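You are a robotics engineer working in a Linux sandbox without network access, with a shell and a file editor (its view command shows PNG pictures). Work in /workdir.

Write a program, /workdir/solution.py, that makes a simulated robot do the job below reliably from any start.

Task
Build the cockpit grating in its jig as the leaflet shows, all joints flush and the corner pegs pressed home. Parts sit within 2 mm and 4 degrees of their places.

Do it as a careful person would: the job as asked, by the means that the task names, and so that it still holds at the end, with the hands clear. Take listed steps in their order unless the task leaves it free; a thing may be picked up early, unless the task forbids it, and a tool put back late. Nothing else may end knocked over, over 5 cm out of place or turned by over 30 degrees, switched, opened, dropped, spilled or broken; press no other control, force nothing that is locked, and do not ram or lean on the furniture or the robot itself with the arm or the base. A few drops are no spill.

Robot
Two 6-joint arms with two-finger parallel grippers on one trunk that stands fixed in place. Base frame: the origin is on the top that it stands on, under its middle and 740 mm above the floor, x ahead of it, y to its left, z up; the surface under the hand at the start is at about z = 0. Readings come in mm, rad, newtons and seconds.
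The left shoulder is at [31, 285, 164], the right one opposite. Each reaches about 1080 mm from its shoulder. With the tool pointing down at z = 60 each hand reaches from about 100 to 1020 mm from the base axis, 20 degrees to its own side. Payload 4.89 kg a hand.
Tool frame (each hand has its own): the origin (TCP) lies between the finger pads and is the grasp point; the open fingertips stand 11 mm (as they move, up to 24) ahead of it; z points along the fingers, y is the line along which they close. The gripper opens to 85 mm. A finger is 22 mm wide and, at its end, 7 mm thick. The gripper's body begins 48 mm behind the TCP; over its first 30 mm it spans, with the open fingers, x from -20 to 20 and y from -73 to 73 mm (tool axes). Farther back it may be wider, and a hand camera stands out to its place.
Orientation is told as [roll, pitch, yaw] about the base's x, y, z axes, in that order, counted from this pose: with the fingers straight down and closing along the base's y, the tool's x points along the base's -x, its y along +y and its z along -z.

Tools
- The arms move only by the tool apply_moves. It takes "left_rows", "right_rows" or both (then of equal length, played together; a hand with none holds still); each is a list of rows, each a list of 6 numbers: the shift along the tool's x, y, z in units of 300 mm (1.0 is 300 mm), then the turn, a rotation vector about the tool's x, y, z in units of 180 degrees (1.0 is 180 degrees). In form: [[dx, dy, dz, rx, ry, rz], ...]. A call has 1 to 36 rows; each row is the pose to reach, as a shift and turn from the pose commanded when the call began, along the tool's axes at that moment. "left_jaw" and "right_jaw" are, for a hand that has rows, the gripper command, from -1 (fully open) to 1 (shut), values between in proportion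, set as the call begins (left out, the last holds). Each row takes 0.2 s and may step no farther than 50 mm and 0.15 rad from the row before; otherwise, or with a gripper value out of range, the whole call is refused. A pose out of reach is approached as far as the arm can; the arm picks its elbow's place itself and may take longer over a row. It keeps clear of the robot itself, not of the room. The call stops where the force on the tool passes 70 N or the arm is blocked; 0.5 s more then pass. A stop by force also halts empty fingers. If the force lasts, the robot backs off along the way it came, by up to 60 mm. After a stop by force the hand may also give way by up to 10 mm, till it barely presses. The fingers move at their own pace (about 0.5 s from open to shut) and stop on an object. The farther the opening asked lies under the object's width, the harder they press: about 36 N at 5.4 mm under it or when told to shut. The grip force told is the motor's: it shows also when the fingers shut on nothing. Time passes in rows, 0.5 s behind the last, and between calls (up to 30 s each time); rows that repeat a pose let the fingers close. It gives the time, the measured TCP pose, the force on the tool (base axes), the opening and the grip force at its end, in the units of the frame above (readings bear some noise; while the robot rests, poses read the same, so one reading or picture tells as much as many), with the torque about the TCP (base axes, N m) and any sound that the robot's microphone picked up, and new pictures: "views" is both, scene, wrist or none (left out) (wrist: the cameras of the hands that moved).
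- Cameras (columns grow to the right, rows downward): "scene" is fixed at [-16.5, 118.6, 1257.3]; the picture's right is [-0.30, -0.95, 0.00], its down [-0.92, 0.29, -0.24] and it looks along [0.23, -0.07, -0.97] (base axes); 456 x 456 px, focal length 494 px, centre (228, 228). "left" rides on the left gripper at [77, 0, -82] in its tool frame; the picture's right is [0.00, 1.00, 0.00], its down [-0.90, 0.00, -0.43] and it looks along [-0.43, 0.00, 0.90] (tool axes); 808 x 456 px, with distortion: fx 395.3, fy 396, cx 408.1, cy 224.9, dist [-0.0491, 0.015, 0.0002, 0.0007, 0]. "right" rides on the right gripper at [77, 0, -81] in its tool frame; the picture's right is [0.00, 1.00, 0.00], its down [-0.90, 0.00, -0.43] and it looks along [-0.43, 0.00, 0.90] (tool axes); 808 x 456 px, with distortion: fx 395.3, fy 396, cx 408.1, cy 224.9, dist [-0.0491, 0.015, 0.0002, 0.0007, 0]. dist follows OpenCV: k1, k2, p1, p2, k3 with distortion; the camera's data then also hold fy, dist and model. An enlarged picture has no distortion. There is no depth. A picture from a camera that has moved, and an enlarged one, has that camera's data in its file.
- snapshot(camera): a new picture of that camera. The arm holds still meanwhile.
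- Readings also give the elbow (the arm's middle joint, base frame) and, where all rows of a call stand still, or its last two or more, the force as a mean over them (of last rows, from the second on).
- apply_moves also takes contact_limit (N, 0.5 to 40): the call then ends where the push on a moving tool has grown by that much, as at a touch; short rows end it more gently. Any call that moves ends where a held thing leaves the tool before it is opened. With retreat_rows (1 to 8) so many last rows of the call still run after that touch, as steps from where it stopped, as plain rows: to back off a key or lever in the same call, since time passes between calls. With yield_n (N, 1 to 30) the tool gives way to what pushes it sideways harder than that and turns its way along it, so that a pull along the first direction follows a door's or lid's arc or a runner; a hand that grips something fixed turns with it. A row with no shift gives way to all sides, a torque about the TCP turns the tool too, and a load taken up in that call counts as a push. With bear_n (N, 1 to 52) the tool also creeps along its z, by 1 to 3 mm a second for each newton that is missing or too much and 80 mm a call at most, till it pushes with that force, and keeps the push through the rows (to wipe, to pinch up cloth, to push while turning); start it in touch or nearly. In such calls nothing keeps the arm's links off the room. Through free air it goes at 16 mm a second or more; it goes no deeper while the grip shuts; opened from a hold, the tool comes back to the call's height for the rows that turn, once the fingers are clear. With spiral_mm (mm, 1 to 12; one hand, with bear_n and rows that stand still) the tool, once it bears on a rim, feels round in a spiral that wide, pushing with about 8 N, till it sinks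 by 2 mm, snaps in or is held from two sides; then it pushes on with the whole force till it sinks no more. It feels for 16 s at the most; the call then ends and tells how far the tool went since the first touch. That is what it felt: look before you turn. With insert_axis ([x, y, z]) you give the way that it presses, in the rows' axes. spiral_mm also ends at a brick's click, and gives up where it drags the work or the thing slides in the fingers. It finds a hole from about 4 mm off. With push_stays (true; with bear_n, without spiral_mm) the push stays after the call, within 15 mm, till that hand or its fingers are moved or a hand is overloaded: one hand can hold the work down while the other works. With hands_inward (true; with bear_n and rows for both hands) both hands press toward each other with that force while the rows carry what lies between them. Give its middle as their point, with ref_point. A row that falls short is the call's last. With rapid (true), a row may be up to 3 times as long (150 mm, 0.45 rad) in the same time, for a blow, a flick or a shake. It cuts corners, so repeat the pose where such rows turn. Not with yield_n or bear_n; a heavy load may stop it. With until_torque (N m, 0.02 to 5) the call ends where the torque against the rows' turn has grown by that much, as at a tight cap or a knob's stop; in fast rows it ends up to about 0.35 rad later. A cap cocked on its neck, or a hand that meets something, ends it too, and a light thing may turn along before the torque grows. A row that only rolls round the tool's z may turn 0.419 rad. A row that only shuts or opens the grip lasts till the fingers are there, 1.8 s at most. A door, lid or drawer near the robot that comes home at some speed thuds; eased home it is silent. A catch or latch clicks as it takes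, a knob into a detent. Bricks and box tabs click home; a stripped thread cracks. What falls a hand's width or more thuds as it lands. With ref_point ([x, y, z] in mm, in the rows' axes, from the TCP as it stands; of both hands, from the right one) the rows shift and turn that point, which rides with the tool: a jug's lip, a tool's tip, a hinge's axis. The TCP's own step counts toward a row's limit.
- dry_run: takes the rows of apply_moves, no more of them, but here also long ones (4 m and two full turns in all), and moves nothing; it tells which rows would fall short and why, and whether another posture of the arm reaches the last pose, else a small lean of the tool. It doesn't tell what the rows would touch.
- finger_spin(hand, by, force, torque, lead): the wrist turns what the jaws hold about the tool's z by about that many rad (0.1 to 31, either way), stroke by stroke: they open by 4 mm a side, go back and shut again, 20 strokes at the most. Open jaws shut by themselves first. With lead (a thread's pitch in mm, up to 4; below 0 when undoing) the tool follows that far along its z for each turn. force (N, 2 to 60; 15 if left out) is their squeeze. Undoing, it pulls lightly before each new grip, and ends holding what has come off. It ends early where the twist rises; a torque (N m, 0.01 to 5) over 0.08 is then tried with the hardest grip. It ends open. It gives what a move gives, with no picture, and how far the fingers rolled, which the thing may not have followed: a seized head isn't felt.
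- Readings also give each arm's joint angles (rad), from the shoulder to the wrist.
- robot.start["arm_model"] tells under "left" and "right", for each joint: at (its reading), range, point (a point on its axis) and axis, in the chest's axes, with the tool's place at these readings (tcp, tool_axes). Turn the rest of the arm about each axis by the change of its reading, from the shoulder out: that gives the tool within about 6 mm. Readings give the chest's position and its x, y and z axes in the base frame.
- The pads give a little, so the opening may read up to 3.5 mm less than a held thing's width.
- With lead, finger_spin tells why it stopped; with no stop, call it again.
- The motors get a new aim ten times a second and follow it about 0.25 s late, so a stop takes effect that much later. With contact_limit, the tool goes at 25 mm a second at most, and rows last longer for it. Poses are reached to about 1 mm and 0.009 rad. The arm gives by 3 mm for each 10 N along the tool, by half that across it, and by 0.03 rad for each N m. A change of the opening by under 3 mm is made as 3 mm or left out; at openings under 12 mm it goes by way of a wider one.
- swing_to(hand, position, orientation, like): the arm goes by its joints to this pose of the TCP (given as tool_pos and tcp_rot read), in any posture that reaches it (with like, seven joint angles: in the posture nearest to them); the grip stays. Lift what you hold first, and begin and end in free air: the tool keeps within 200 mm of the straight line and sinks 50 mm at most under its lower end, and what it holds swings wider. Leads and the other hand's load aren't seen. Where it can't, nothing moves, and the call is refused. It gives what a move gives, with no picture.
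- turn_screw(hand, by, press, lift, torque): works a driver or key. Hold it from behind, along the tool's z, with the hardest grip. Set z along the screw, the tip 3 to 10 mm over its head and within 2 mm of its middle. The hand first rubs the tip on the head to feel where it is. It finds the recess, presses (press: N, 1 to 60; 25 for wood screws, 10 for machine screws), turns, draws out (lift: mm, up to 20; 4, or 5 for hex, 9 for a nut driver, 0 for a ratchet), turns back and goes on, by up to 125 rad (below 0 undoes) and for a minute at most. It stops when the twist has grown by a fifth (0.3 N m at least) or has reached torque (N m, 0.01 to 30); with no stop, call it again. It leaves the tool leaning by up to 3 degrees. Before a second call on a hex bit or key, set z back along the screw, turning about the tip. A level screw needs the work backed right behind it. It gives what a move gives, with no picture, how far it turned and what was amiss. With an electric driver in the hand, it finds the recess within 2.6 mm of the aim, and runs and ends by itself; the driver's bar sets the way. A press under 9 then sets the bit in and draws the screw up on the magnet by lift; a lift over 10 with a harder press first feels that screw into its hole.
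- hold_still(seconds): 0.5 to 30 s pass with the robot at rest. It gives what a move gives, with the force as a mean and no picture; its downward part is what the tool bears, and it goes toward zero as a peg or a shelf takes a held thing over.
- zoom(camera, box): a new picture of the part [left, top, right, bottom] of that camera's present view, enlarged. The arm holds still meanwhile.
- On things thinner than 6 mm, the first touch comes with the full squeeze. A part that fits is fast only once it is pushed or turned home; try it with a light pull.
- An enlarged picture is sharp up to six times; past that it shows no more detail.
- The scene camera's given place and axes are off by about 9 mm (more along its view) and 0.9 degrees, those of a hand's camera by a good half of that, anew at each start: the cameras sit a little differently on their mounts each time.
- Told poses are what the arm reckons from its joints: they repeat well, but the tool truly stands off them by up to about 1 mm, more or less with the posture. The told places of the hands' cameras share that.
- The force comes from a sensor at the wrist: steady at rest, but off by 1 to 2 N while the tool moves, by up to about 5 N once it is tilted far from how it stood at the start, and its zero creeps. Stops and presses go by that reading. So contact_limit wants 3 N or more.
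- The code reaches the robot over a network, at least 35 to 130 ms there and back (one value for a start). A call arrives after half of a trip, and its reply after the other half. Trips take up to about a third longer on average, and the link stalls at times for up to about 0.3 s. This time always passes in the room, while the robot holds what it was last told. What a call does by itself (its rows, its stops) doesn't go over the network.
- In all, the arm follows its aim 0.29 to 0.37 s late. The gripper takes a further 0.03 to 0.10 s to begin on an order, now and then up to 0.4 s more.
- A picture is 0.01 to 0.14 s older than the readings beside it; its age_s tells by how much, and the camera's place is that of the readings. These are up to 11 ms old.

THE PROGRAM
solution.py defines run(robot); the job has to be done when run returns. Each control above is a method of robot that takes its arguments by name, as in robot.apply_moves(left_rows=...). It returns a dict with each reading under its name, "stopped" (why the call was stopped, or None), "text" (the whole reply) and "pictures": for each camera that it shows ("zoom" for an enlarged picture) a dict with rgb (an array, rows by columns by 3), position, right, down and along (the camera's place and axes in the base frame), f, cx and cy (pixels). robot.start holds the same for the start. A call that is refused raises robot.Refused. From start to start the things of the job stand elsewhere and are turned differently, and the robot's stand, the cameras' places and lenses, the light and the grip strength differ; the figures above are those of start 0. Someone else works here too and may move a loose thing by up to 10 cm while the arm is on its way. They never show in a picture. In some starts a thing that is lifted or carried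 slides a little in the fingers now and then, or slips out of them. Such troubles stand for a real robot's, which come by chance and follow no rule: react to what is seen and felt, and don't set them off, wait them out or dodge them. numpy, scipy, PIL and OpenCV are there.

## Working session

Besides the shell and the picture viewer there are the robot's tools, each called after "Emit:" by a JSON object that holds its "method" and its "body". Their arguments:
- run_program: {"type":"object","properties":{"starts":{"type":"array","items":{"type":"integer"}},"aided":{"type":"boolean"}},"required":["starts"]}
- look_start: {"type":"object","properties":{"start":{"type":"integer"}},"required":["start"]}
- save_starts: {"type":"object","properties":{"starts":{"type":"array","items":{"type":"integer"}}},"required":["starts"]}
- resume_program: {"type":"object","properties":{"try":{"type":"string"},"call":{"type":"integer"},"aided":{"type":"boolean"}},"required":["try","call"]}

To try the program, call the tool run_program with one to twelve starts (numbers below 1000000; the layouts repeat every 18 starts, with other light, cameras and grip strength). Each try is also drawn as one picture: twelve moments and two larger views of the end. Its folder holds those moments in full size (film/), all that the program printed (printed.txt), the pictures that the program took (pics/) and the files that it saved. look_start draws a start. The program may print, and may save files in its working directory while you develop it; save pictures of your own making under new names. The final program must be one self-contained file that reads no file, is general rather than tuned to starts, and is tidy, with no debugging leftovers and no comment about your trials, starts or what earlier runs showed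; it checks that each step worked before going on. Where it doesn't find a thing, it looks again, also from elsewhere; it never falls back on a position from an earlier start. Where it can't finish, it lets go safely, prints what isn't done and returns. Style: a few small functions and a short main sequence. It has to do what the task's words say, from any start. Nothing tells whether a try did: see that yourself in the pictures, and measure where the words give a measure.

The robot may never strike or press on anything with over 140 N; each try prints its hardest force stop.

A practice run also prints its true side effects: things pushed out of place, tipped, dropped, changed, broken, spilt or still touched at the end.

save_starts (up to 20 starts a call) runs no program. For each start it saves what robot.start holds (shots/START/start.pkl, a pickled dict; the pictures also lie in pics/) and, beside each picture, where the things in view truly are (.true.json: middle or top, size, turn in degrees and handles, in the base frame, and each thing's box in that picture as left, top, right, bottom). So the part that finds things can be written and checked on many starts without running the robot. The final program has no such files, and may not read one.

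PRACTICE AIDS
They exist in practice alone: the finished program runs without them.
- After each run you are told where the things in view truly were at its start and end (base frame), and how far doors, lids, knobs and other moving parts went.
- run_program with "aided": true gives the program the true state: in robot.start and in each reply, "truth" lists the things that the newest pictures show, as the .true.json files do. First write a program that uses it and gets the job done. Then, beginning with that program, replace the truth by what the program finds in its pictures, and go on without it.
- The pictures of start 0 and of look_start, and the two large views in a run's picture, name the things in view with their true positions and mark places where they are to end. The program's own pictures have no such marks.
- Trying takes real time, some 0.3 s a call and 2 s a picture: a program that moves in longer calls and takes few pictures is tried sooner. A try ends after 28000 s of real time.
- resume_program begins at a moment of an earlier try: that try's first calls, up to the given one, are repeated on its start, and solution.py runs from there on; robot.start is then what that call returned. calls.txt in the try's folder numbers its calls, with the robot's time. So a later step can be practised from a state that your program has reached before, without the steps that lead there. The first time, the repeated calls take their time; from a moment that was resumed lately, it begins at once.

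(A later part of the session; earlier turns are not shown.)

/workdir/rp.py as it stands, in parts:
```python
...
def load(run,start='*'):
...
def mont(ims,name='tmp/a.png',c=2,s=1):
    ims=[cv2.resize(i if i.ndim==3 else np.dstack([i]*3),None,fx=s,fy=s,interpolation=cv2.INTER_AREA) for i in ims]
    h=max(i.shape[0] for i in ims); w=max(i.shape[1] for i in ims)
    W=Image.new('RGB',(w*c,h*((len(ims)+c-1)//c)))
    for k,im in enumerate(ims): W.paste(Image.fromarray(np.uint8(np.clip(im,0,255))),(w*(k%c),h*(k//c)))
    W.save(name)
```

```bash
cd /workdir && awk '/^short batten/{n++} n>=1' runs/048_start301/dbg.txt | grep -v " dry" | cut -c1-120 | head -64
```

```text
short batten [80.  0.]
 hints short batten [ 267. -515.] [589. -78.] [ 347. -298.] [356. 418.] [350. 375.] [300. 485.]
 examine 52 0 [ 266.8 -516.7   -1.     0.3   -0.1  -84.9] 0.84 True
 plan right [ 266.7 -516.7    0.     0.     0.    95.1] [-31.   0.   0.] doubt 0.0 slot [426.2 130.6  53.    0.    0.  1
 hover [ 0.8  0.6 -1.5  0.   0.  -0. ] 0.81 True 54
 sunk [-0.3 -0.  -0.2 -0.1  0.1 -0. ]
 grip 18.0 [ 0.2 -0.2  0.7]
 inhand [ 0.1 -0.5  0.2  0.  -0.4 -0. ] 0.76 True 65 56
 above [-0.1 -0.1 12.8 -0.2 -0.1  0.2]
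 laid [-0.7  0.1 10.2 -0.3 -0.3  0.2]
 inhand [ 0.4 -0.4  0.1  0.  -0.6 -0. ] 0.77 True 63 57
 above [ 0.1 -0.1 12.7 -0.1  0.2  0.2]
 laid [-0.1 -0.4  9.9 -0.1  0.   0.3]
 inhand [ 0.6 -0.1  0.1  0.  -0.9 -0.1] 0.77 True 67 58
 above [ 0.1  0.2 13.6  0.   0.2 -0.2]
 laid [ 0.3  0.   9.7  0.   0.  -0.2]
 press 9.81
  bear 9.61 [-1.9 -3.2 13.7] False
  bear 9.51 [-3.7 -3.5 28.7] False
TROUBLE proud 9.51
 examine 59 0 [394.8 133.7  19.5  14.   -1.1   0.8] 0.63 True
 spare (array([-450]), array([265]))
 plan right [394.9 131.3  19.3  -0.   -1.1   0.8] [20.  0.  0.] doubt 0.0 slot [414.9 265.   29.1   0.    0.    0. ]
 hover [-6.7  0.6 -0.8  0.   0.  -1.1] 0.74 True 69
 sunk [-0.   0.3 -9.8  0.   0.   0.1]
 grip 0.0 [-0.2 -0.7  2. ]
TROUBLE the fingers did not close on it 70 ['time: 546.7\n', 'time: 580.8\n']
 examine 70 0 [394.8 133.3  19.2  13.6   0.4  -0.3] 0.61 True
 examine 72 3 [395.2 131.3  15.8  -1.8   0.1  -0.2] 0.73 True
 spare (array([-400]), array([265]))
 plan right [395.2 131.6  15.8   0.    0.1  -0.2] [-20.   0.   0.] doubt 0.0 slot [374.9 265.   29.1   0.    0.    0. ]
 hover [-0.3  0.3  2.1  0.   0.   0.3] 0.53 False 82
 sunk [ -0.4  -0.4 -13.4  -0.1  -0.2   0. ]
TROUBLE the fingers find no room beside it 83 ['time: 657.0\n', 'time: 685.7\n']
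 examine 83 0 [395.3 133.2  19.1  15.7  -0.2   0.2] 0.62 True
 spare (array([-405]), array([265]))
 plan right [ 395.3  130.5   18.7    0.     0.2 -179.9] [20.  0.  0.] doubt 0.0 slot [374.9 265.   29.1   0.    0.  180.
 hover [-4.3  0.  -0.6  0.   0.  -0.3] 0.74 True 93
 sunk [  0.3   0.6 -10.9   0.1   0.2  -0.1]
 grip 0.0 [ 0.1 -1.1  1.9]
TROUBLE the fingers did not close on it 94 ['time: 726.8\n', 'time: 760.5\n']
 hints short batten [588. -80.] [ 347. -299.] [397. 126.] [294. 122.] [508. 117.] [640. 909.]
 examine 94 0 [587.3 -78.   -2.5  -2.6   0.1 -88.3] 0.79 True
 plan right [587.8 -78.1   0.    0.    0.  -88.3] [-31.   0.   0.] doubt 0.0 slot [364.2 130.9  53.    0.    0.   -0.2]
 hover [ 1.1 -0.1 -2.3  0.   0.   0.1] 0.79 True 96
 sunk [ 0.3  0.4  0.2  0.1 -0.1 -0.1]
 grip 18.0 [ 0.6 -0.2  0.5]
 inhand [ 0.2  0.5  0.3 -0.  -0.1 -0.3] 0.81 True 60 98
 above [-0.6  0.1 11.   0.2 -0.1 -0. ]
 laid [-0.9 -0.8 11.   0.3  0.  -0. ]
 inhand [ 0.7  0.5  0.8 -0.   1.  -0.4] 0.74 True 62 99
 above [-0.1 -0.4 12.8 -0.1  0.2 -0.2]
 laid [-0.1 -0.  12.3 -0.1  0.2 -0.2]
 inhand [ 1.2  0.8  1.  -0.   1.2 -0.3] 0.73 True 63 100
 above [ 0.2  0.  12.9  0.1 -0.2 -0. ]
 laid [ 0.4  0.2 12.3  0.1 -0.1 -0. ]
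TROUBLE it does not go into its place 101 ['time: 726.8\n', 'time: 816.3\n']
 examine 101 0 [587.5 -77.1  -2.7  -3.1   0.1 -88.3] 0.81 True
 plan right [588.1 -77.1   0.    0.    0.   91.7] [-31.   0.   0.] doubt 0.02 slot [426.2 130.6  53.    0.    0.  179.8]
 hover [ 1.2  0.7 -2.2  0.   0.  -0.2] 0.8 True 103
 sunk [-0.2  0.3  0.2 -0.1  0.   0.1]
 grip 18.0 [ 0.5 -0.4  0.8]
 inhand [-0.3 -0.4  0.3  0.  -0.1  0. ] 0.75 True 66 105
 above [-0.4 -0.7 14.1 -0.2  0.2  0.2]
```

```bash
cd /workdir && python3 - <<'E'
from rp import *
V=load(48,301)
mont([V[i].rgb for i in (56,58,69,60)],s=1)
E
awk '/^short frame/{n++} n>=1 && n<3' runs/048_start301/dbg.txt | grep -E "laid|press|bear|cal" | head -12;  grep -E "^cal" runs/048_start301/dbg.txt; grep -E "laid" runs/048_start301/dbg.txt | head -5
```

```text
 laid [-0.2 -0.4  5.9 -0.1  0.3 -0. ]
 press -0.41
 press -0.51
 laid [ 0.9  0.2  9.1  0.1  0.  -0.1]
 press -0.19
 press -0.09
 laid [-0.7  0.1 10.2 -0.3 -0.3  0.2]
 laid [-0.1 -0.4  9.9 -0.1  0.   0.3]
 laid [ 0.3  0.   9.7  0.   0.  -0.2]
 press 9.81
  bear 9.61 [-1.9 -3.2 13.7] False
  bear 9.51 [-3.7 -3.5 28.7] False
cal right 4 [  1.1  -0.3 -11.8] [394.92  50.74  14.89   1.57] 0.32
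cal left 4 [5.1 1.9 6.8] [394.85  50.15  14.91   1.57] 0.43
 laid [ 0.4 -0.1  6.1 -0.1  0.2 -0.1]
 laid [ 0.1 -0.1  1.3  0.1  0.1 -0.2]
 laid [-0.6  0.5  4.5  0.1 -0.2  0.2]
 laid [ 0.2 -0.5  6.5 -0.1  0.1  0.2]
 laid [ 0.4 -0.1  1.1 -0.1 -0.3  0. ]
```

View /workdir/tmp/a.png

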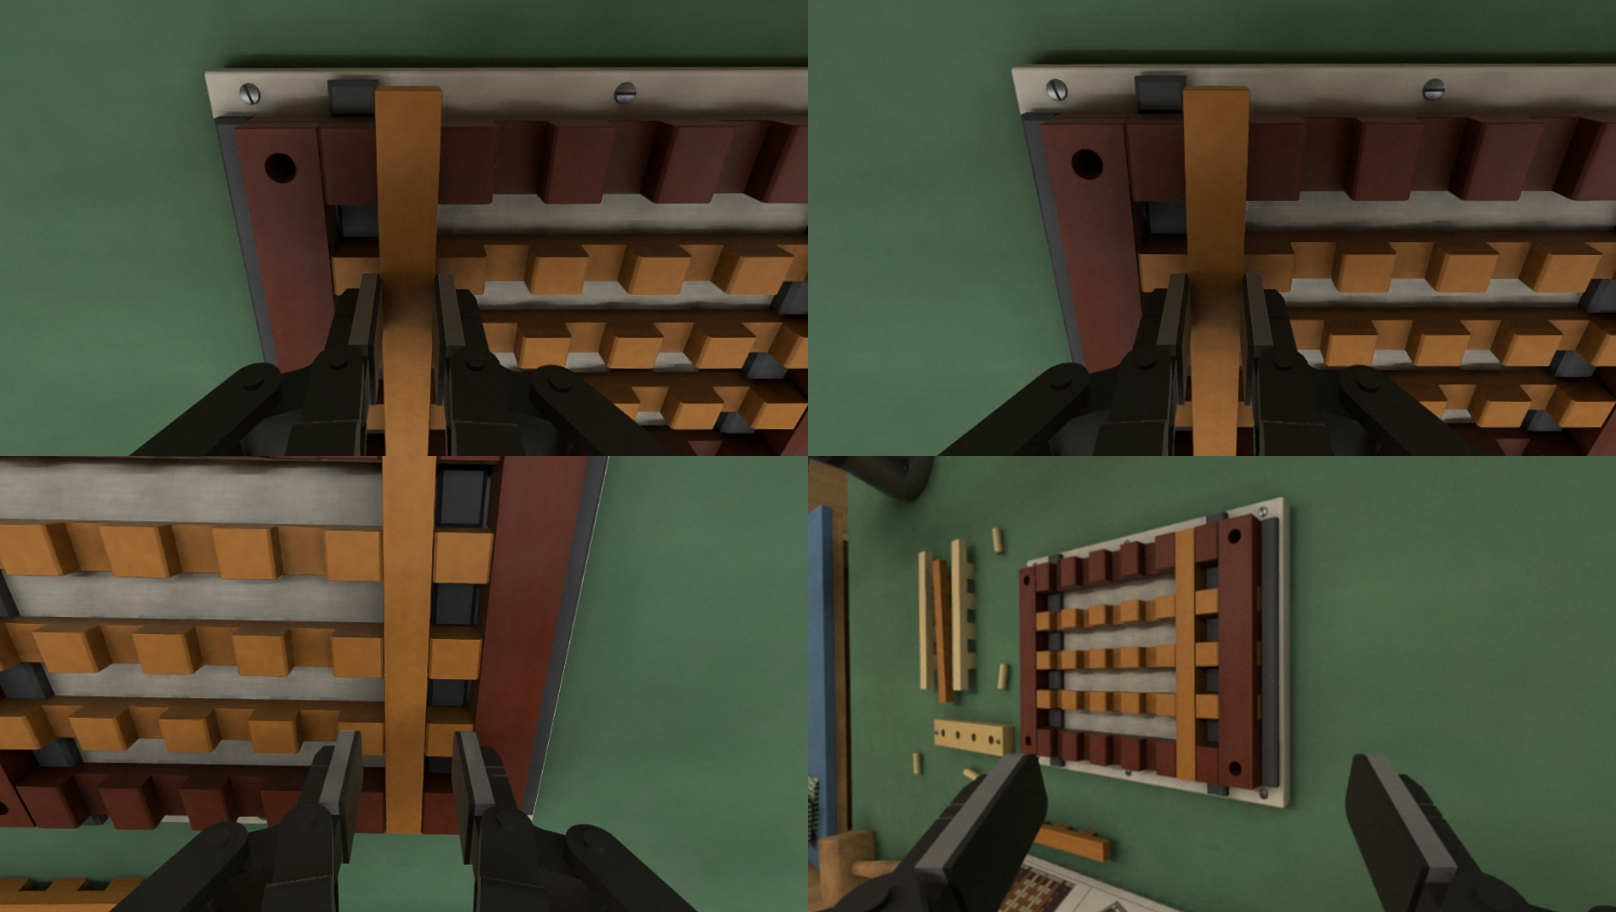

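```bash
cd /workdir && awk '/^ash batten/{n++} n>=1' runs/048_start4/dbg.txt | grep -E "TROUBLE|examine|plan|sunk|meet|^corner|^ash|spare|grip" | cut -c1-125 | sed -n '5,200p' | awk '/^corner/{c++} c<=0 || c>=1' | head -78
```

```text
 sunk [-0.4 -0.  -0.4  0.2  0.1  0.2]
 grip 18.1 [-0.1 -0.5  0.8]
ash batten [-40.   0.]
 examine 83 0 [ 317.3 -463.3   -1.     3.7    0.    12.2] 0.92 True
  dry right : row 4 (row 4: the arm would meet the robot's body; short by 9.0 mm and 0.0 rad; no clear posture reaches the la
 plan right [ 317.4 -463.9    0.     0.     0.  -167.8] [-31.   0.   0.] doubt 0.0 slot [ 364.2 -188.8   52.9    0.     0.   
 sunk [-0.   0.2  0.9 -0.1 -0.1 -0. ]
 grip 18.1 [ 0.  -1.1  1.1]
TROUBLE STOP [ 410.2 -457.5   92.5    0.1   -0.1 -167.7] [] stopped in row 5 (right hand): the held thing left the tool; the 
TROUBLE the right arm was held up: stopped in row 5 (right hand): the held thing left the tool; the commanded pose is now the
 examine 87 2 [ 330.5 -409.4   -1.4   -0.9    0.2   15.9] 0.92 True
 plan right [ 330.5 -409.2    0.     0.     0.    15.9] [-31.   0.   0.] doubt 0.0 slot [ 364.2 -415.8  116.9   45.     0.   
 sunk [ 0.4  0.5  0.2  0.  -0.1 -0.1]
 grip 18.1 [ 0.2 -0.9  0.8]
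 meet [ 363.8 -416.3  131.5   45.2    0.    -0.2] [ 456.1 -379.2  132.2   44.6   -0.4  179.8] [ 4.2 -1.8 -1. ]
 grip 20.4 [ 4.7 -0.4 -0.4]
TROUBLE the other arm does not reach its place 92 ['time: 945.5\n', 'time: 954.7\n']
 examine 92 3 [ 443.1 -373.3   11.4    3.1   -6.9   -0.2] 0.82 True
 spare (array([-660]), array([65]))
 plan right [ 443.1 -373.8   11.4    0.    -6.9   -0.2] [20.  0.  0.] doubt 0.0 slot [416.   65.   29.1   0.    0.    0. ]
 sunk [-0.  -0.8 -0.  -0.1  0.2 -0.1]
 grip 19.9 [-0.1 -0.5  1.7]
 examine 103 3 [396.7  64.7   0.8  -2.4   0.1   0.2] 0.95 True
 plan left [396.7  65.1   0.    0.    0.    0.2] [-31.   0.   0.] doubt 0.0 slot [ 427.  -364.   115.5   45.     0.   180. ]
 sunk [ 0.4  0.   0.6  0.  -0.1 -0. ]
 grip 19.9 [0.8 0.5 0.2]
 meet [ 426.5 -364.6  130.5   45.     0.2 -179.8] [ 335.5 -402.8  131.7   44.8   -0.1   -0.1] [-0.3 -3.2  1. ]
 grip 18.1 [ 0.  -3.8  0.9]
corner peg [125. -85.]
 examine 109 1 [ 454.1 -439.8   -0.3   -0.3   -3.9  -81.9] 0.88 True
 plan right [ 454.1 -439.5    0.     0.     0.   -81.9] [-11.   0.   0.] doubt 2.15 slot [395.2  65.9  99.8   0.  -45.   90. 
 sunk [-0.2 -0.2 -8.9  0.   0.2  0.2]
TROUBLE the fingers find no room beside it 112 ['time: 1151.8', 'time: 1198.3']
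 examine 112 1 [ 447.7 -342.4   -1.7   -0.7   -0.4  -22.2] 0.89 True
 plan right [ 447.7 -342.4    0.     0.     0.   -22.2] [-11.   0.   0.] doubt 0.0 slot [395.2  65.9  99.8   0.  -45.   90. ]
 sunk [ 0.4 -0.  -0.7  0.   0.   0.2]
 grip 9.7 [-0.1 -0.9  1. ]
 meet [395.   65.  115.5   0.2 -45.   90.2] [395.  109.2 130.9 -45.1   0.3   0.4] [ 3.7 -1.6 -0.7]
 grip 10.1 [ 3.8 -1.2 -0.1]
corner peg [125.  85.]
 examine 117 1 [ 521.8 -344.8   -0.5   -0.    -1.1   19.1] 0.8 True
 plan right [ 521.7 -344.9    0.     0.     0.  -160.9] [-11.   0.   0.] doubt 0.0 slot [395.2  65.9  99.8   0.  -45.   90. ]
 sunk [ 0.1  0.5  0.4  0.1 -0.   0.1]
 grip 10.1 [ 0.1 -0.9  1.2]
 meet [395.1  65.1 114.9  -0.3 -45.   90.5] [394.8 108.7 131.5 -45.1  -0.3   0.6] [ 4.9 -2.6  0. ]
 grip 10.1 [ 5.1 -2.4  0.1]
TROUBLE STOP [395.7  52.3 160.7  -0.2  -0.2   0.4] [] stopped in row 10 (left hand): the held thing left the tool; the comman
TROUBLE the left arm was held up: stopped in row 10 (left hand): the held thing left the tool; the commanded pose is now the 
 examine 121 1 [396.9  45.8   0.7   0.2  -2.6  79.6] 0.87 True
 plan left [396.8  45.6   0.    0.    0.   79.6] [-11.   0.   0.] doubt 0.0 slot [396.  115.8  99.8  -0.  -45.  -90. ]
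 sunk [-0.1 -0.1 -0.5  0.   0.   0. ]
 grip 10.1 [ 0.8 -0.1  1. ]
 meet [396.  116.3 115.7   0.2 -44.9 -90.2] [396.9  72.9 130.7  45.    0.2  -0. ] [ 0.3 -4.1  2. ]
 grip 10.1 [ 0.2 -3.5  2.5]
corner peg [-125.  -85.]
 examine 126 1 [ 330.6 -608.6   -0.9   -0.2   -0.4  -21.6] 0.88 True
 plan right [ 330.5 -608.6    0.     0.     0.   -21.6] [-11.   0.   0.] doubt 0.0 slot [395.2  65.9  99.8   0.  -45.   90. ]
 sunk [-0.2  0.4 -0.3 -0.  -0.2  0.1]
 grip 10.1 [ 0.9 -1.   1.3]
 meet [395.7  65.6 114.7   0.  -44.6  89.8] [395.5 109.  129.6 -45.4   0.    0. ] [ 5.5 -2.3  0.2]
 grip 10.1 [ 5.9 -2.4  1.1]
corner peg [-125.   85.]
 examine 131 1 [ 454.2 -439.8   -0.3    0.2   -4.   -81.7] 0.86 True
 plan right [ 454.1 -439.5    0.     0.     0.   -81.7] [-11.   0.   0.] doubt 2.35 slot [395.2  65.9  99.8   0.  -45.   90. 
 sunk [-0.1 -0.  -8.9  0.  -0.2 -0. ]
TROUBLE the fingers find no room beside it 134 ['time: 1557.8', 'time: 1580.1']
 examine 134 1 [ 454.2 -440.1    0.5   -0.    -3.9  -81.8] 0.88 True
 plan right [ 454.1 -439.7    0.     0.     0.    98.3] [-11.   0.   0.] doubt 4.22 slot [395.2  65.9  99.8   0.  -45.   90. 
 sunk [-0.5  0.2 -8.9  0.1  0.1  0. ]
TROUBLE the fingers find no room beside it 137 ['time: 1557.8', 'time: 1598.9']
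 examine 137 1 [ 454.1 -439.7   -0.2   -0.2   -3.4  -82. ] 0.86 True
 plan right [ 454.1 -439.4    0.     0.     0.   -82. ] [-11.   0.   0.] doubt 5.16 slot [395.2  65.9  99.8   0.  -45.   90. 
 sunk [-0.5  0.1 -8.8 -0.1  0.1  0.2]
TROUBLE the fingers find no room beside it 140 ['time: 1557.8', 'time: 1620.0']
 examine 140 1 [ 690.2 -565.2    5.8    0.9    3.1  -75.2] 0.67 True
 examine 143 1 [ 691.6 -800.4    1.7    0.1   -1.2  -80.1] 0.54 False
 examine 153 1 [ 690.5 -565.3    6.     2.7    3.5  -74.7] 0.68 False
 examine 156 1 [ 454.2 -439.8   -0.1   -0.7   -3.6  -81.7] 0.87 True
```

```bash
cd /workdir && grep -B7 -m1 "out of reach [0-9]" runs/048_start12/dbg.txt | cut -c1-300 | tail -4; awk '/^corner peg/{n++} n>=3' runs/048_start12/dbg.txt | grep -E "TROUBLE|examine|plan|sunk|^corner|hover|grip" | cut -c1-115 | head -50; grep -B13 -m1 "does not go" runs/048_start7/dbg.txt | grep -E "plan|laid|inhand" | cut -c1-130
```

```text
 held [273.5 393.3  84.   -0.3  -0.2   4.1] [344.5 -21.5  83.5   0.    0.   89.8] ["left hand out of reach, approached as far as the arm can: row 1 (row 1: the arm would meet the robot's body; short by 21.0 mm and 0.07 rad)", "left joints allow a turn about the tool's z of: [2.443, 0.0]"]
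 held [273.5 393.3  84.   -0.3  -0.2   4.1] [344.5 -21.5  83.5   0.    0.   89.8] ["left hand out of reach, approached as far as the arm can: row 1 (row 1: the arm would meet the robot's body; short by 21.0 mm and 0.07 rad)", "left joints allow a turn about the tool's z of: [2.443, 0.0]"]
 held [273.5 393.3  84.   -0.3  -0.2   4.1] [344.5 -21.5  83.5   0.    0.   89.8] ["left hand out of reach, approached as far as the arm can: row 1 (row 1: the arm would meet the robot's body; short by 21.0 mm and 0.07 rad)", "left joints allow a turn about the tool's z of: [2.443, 0.0]"]
TROUBLE the left arm was held up: out of reach 35 ['time: 299.1\n', 'time: 172.0\n']
corner peg [-125.  -85.]
 examine 92 1 [ 207.7 -444.8    0.1    1.     1.8   61.1] 0.87 True
 plan right [ 207.8 -444.7    0.     0.     0.    61.1] [ 0.   0.8 -1.6] doubt 0.0 slot [344.7 255.4  25.4   0.   4
 hover [ 0.  -0.4 -0.8  0.   0.  -0.3] 0.88 True 102
 sunk [ 0.3  0.4 -0.1  0.   0.1  0.2]
 grip 32.0 [1.3 1.4 0.7]
 examine 103 1 [344.6 263.4  -0.2  -0.3   0.2   0.1] 0.89 True
 plan left [344.6 263.4   0.    0.    0.    0.1] [-11.   0.   0.] doubt 0.0 slot [ 344.7 -164.6   99.8   -0.   -45.
 hover [ 1.7  0.2 -1.8  0.   0.   0. ] 0.88 True 105
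 sunk [-0.5 -0.   0.5 -0.1 -0.  -0.2]
 grip 9.7 [ 0.1 -0.8  0.8]
 grip 10.1 [-0.1 -1.8  3.1]
corner peg [-125.   85.]
 examine 108 1 [ 433.4 -326.6   -2.3   -1.4    1.4   -0.2] 0.71 False
 examine 110 1 [467.5 -12.   -0.   -0.2  -1.3 -80.8] 0.77 True
TROUBLE neither arm reaches it 120 ['time: 1275.7', 'time: 1293.2']
 examine 120 1 [467.3 -11.9   0.6   0.   -2.1 -80.9] 0.77 True
TROUBLE neither arm reaches it 130 ['time: 1333.8', 'time: 1350.4']
 examine 130 1 [467.3 -11.7  -0.5  -0.3  -1.7 -81. ] 0.76 True
TROUBLE neither arm reaches it 140 ['time: 1391.7', 'time: 1409.6']
 examine 140 1 [467.3 -11.9   0.1  -0.2  -2.3 -81. ] 0.76 True
TROUBLE neither arm reaches it 150 ['time: 1449.8', 'time: 1467.3']
 examine 151 1 [467.5 -12.2   0.8   0.2  -1.8 -81.2] 0.78 True
 plan right [467.4 -12.    0.    0.    0.   98.8] [ 0.   0.  -1.6] doubt 1.77 slot [344.7 273.   24.8   0.    0.   
 hover [0.2 0.  0.3 0.  0.  0.2] 0.62 False 161
TROUBLE it is no longer where it was seen 162 ['time: 1534.6', 'time: 1557.6']
 examine 162 1 [467.3 -11.8   0.2  -0.1  -2.2 -80.6] 0.78 True
TROUBLE neither arm reaches it 172 ['time: 1597.9', 'time: 1615.6']
 examine 172 1 [446.5 105.2  16.8  -0.4  -2.1  88.6] 0.7 True
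 plan right [446.5 105.2  16.8   0.   -2.1  88.6] [ 0.   0.  -1.6] doubt 0.0 slot [344.7 265.   24.8   0.    0.  -9
 hover [-0.8 -3.2  0.2  0.   0.   2.2] 0.46 False 182
 sunk [ -0.5   0.1 -15.6  -0.1   0.1  -0.1]
TROUBLE the fingers find no room beside it 183 ['time: 1656.0', 'time: 1682.8']
 examine 183 1 [467.8 -11.5  -1.7   0.8   1.6 -82.3] 0.74 True
 plan right [467.7 -11.6   0.    0.    0.  -82.3] [-0.   0.  -1.6] doubt 1.68 slot [344.7 257.   24.8   0.    0.   
 hover [ 0.1 -0.4 -0.8  0.   0.   1.2] 0.84 True 193
 sunk [-0.4 -0.4 -0.2 -0.   0.2 -0.2]
 grip 32.0 [-0.4 -0.1  0.1]
 examine 194 1 [634.7 700.9   7.1   0.3   0.2 -93.1] 0.71 False
 examine 196 1 [ 444.7 -142.3   44.5   -0.    -0.2    0. ] 0.6 False
 examine 198 1 [ 445.  -156.5   -4.6   -0.5    4.4   -3.6] 0.72 True
 plan right [ 445.4 -156.4    0.     0.     0.    -3.6] [4. 0. 1.] doubt 0.0 slot [348.7 316.9  24.8   0.    0.   6
 hover [ 0.3  2.  -0.9  0.   0.   3.5] 0.44 False 208
TROUBLE it is no longer where it was seen 209 ['time: 1852.7', 'time: 1874.9']
 examine 211 1 [344.5 262.5   0.1   0.2   0.5  -0.1] 0.89 True
 plan left [344.5 262.5   0.    0.    0.   -0.1] [-11.   0.   0.] doubt 0.0 slot [ 344.7 -164.6   99.8   -0.   -45.
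 hover [ 1.6  0.5 -1.6  0.   0.   0.2] 0.89 True 213
 sunk [-0.1 -0.2  0.3  0.2 -0.1 -0.1]
 grip 10.1 [ 0.3 -0.6  0.9]
 grip 10.1 [ 0.1 -1.1  3.4]
 plan left [184.1  28.8   0.    0.    0.  -81.6] [-31.   0.   0.] doubt 0.0 slot [313.7 226.2  52.7   0.    0.    0.1]
 inhand [1.4 1.3 0.5 0.  0.8 0.3] 0.87 True 91 50
 laid [ 0.2 -0.6 11.1  0.   0.1  0.1]
 inhand [1.5 1.1 0.4 0.  0.8 0.3] 0.85 True 89 51
 laid [ 0.1 -0.3 11.1  0.   0.2  0. ]
 inhand [1.6 1.1 0.5 0.  0.8 0.3] 0.86 True 90 52
 laid [-0.   0.6 11.1  0.  -0.1  0. ]
```

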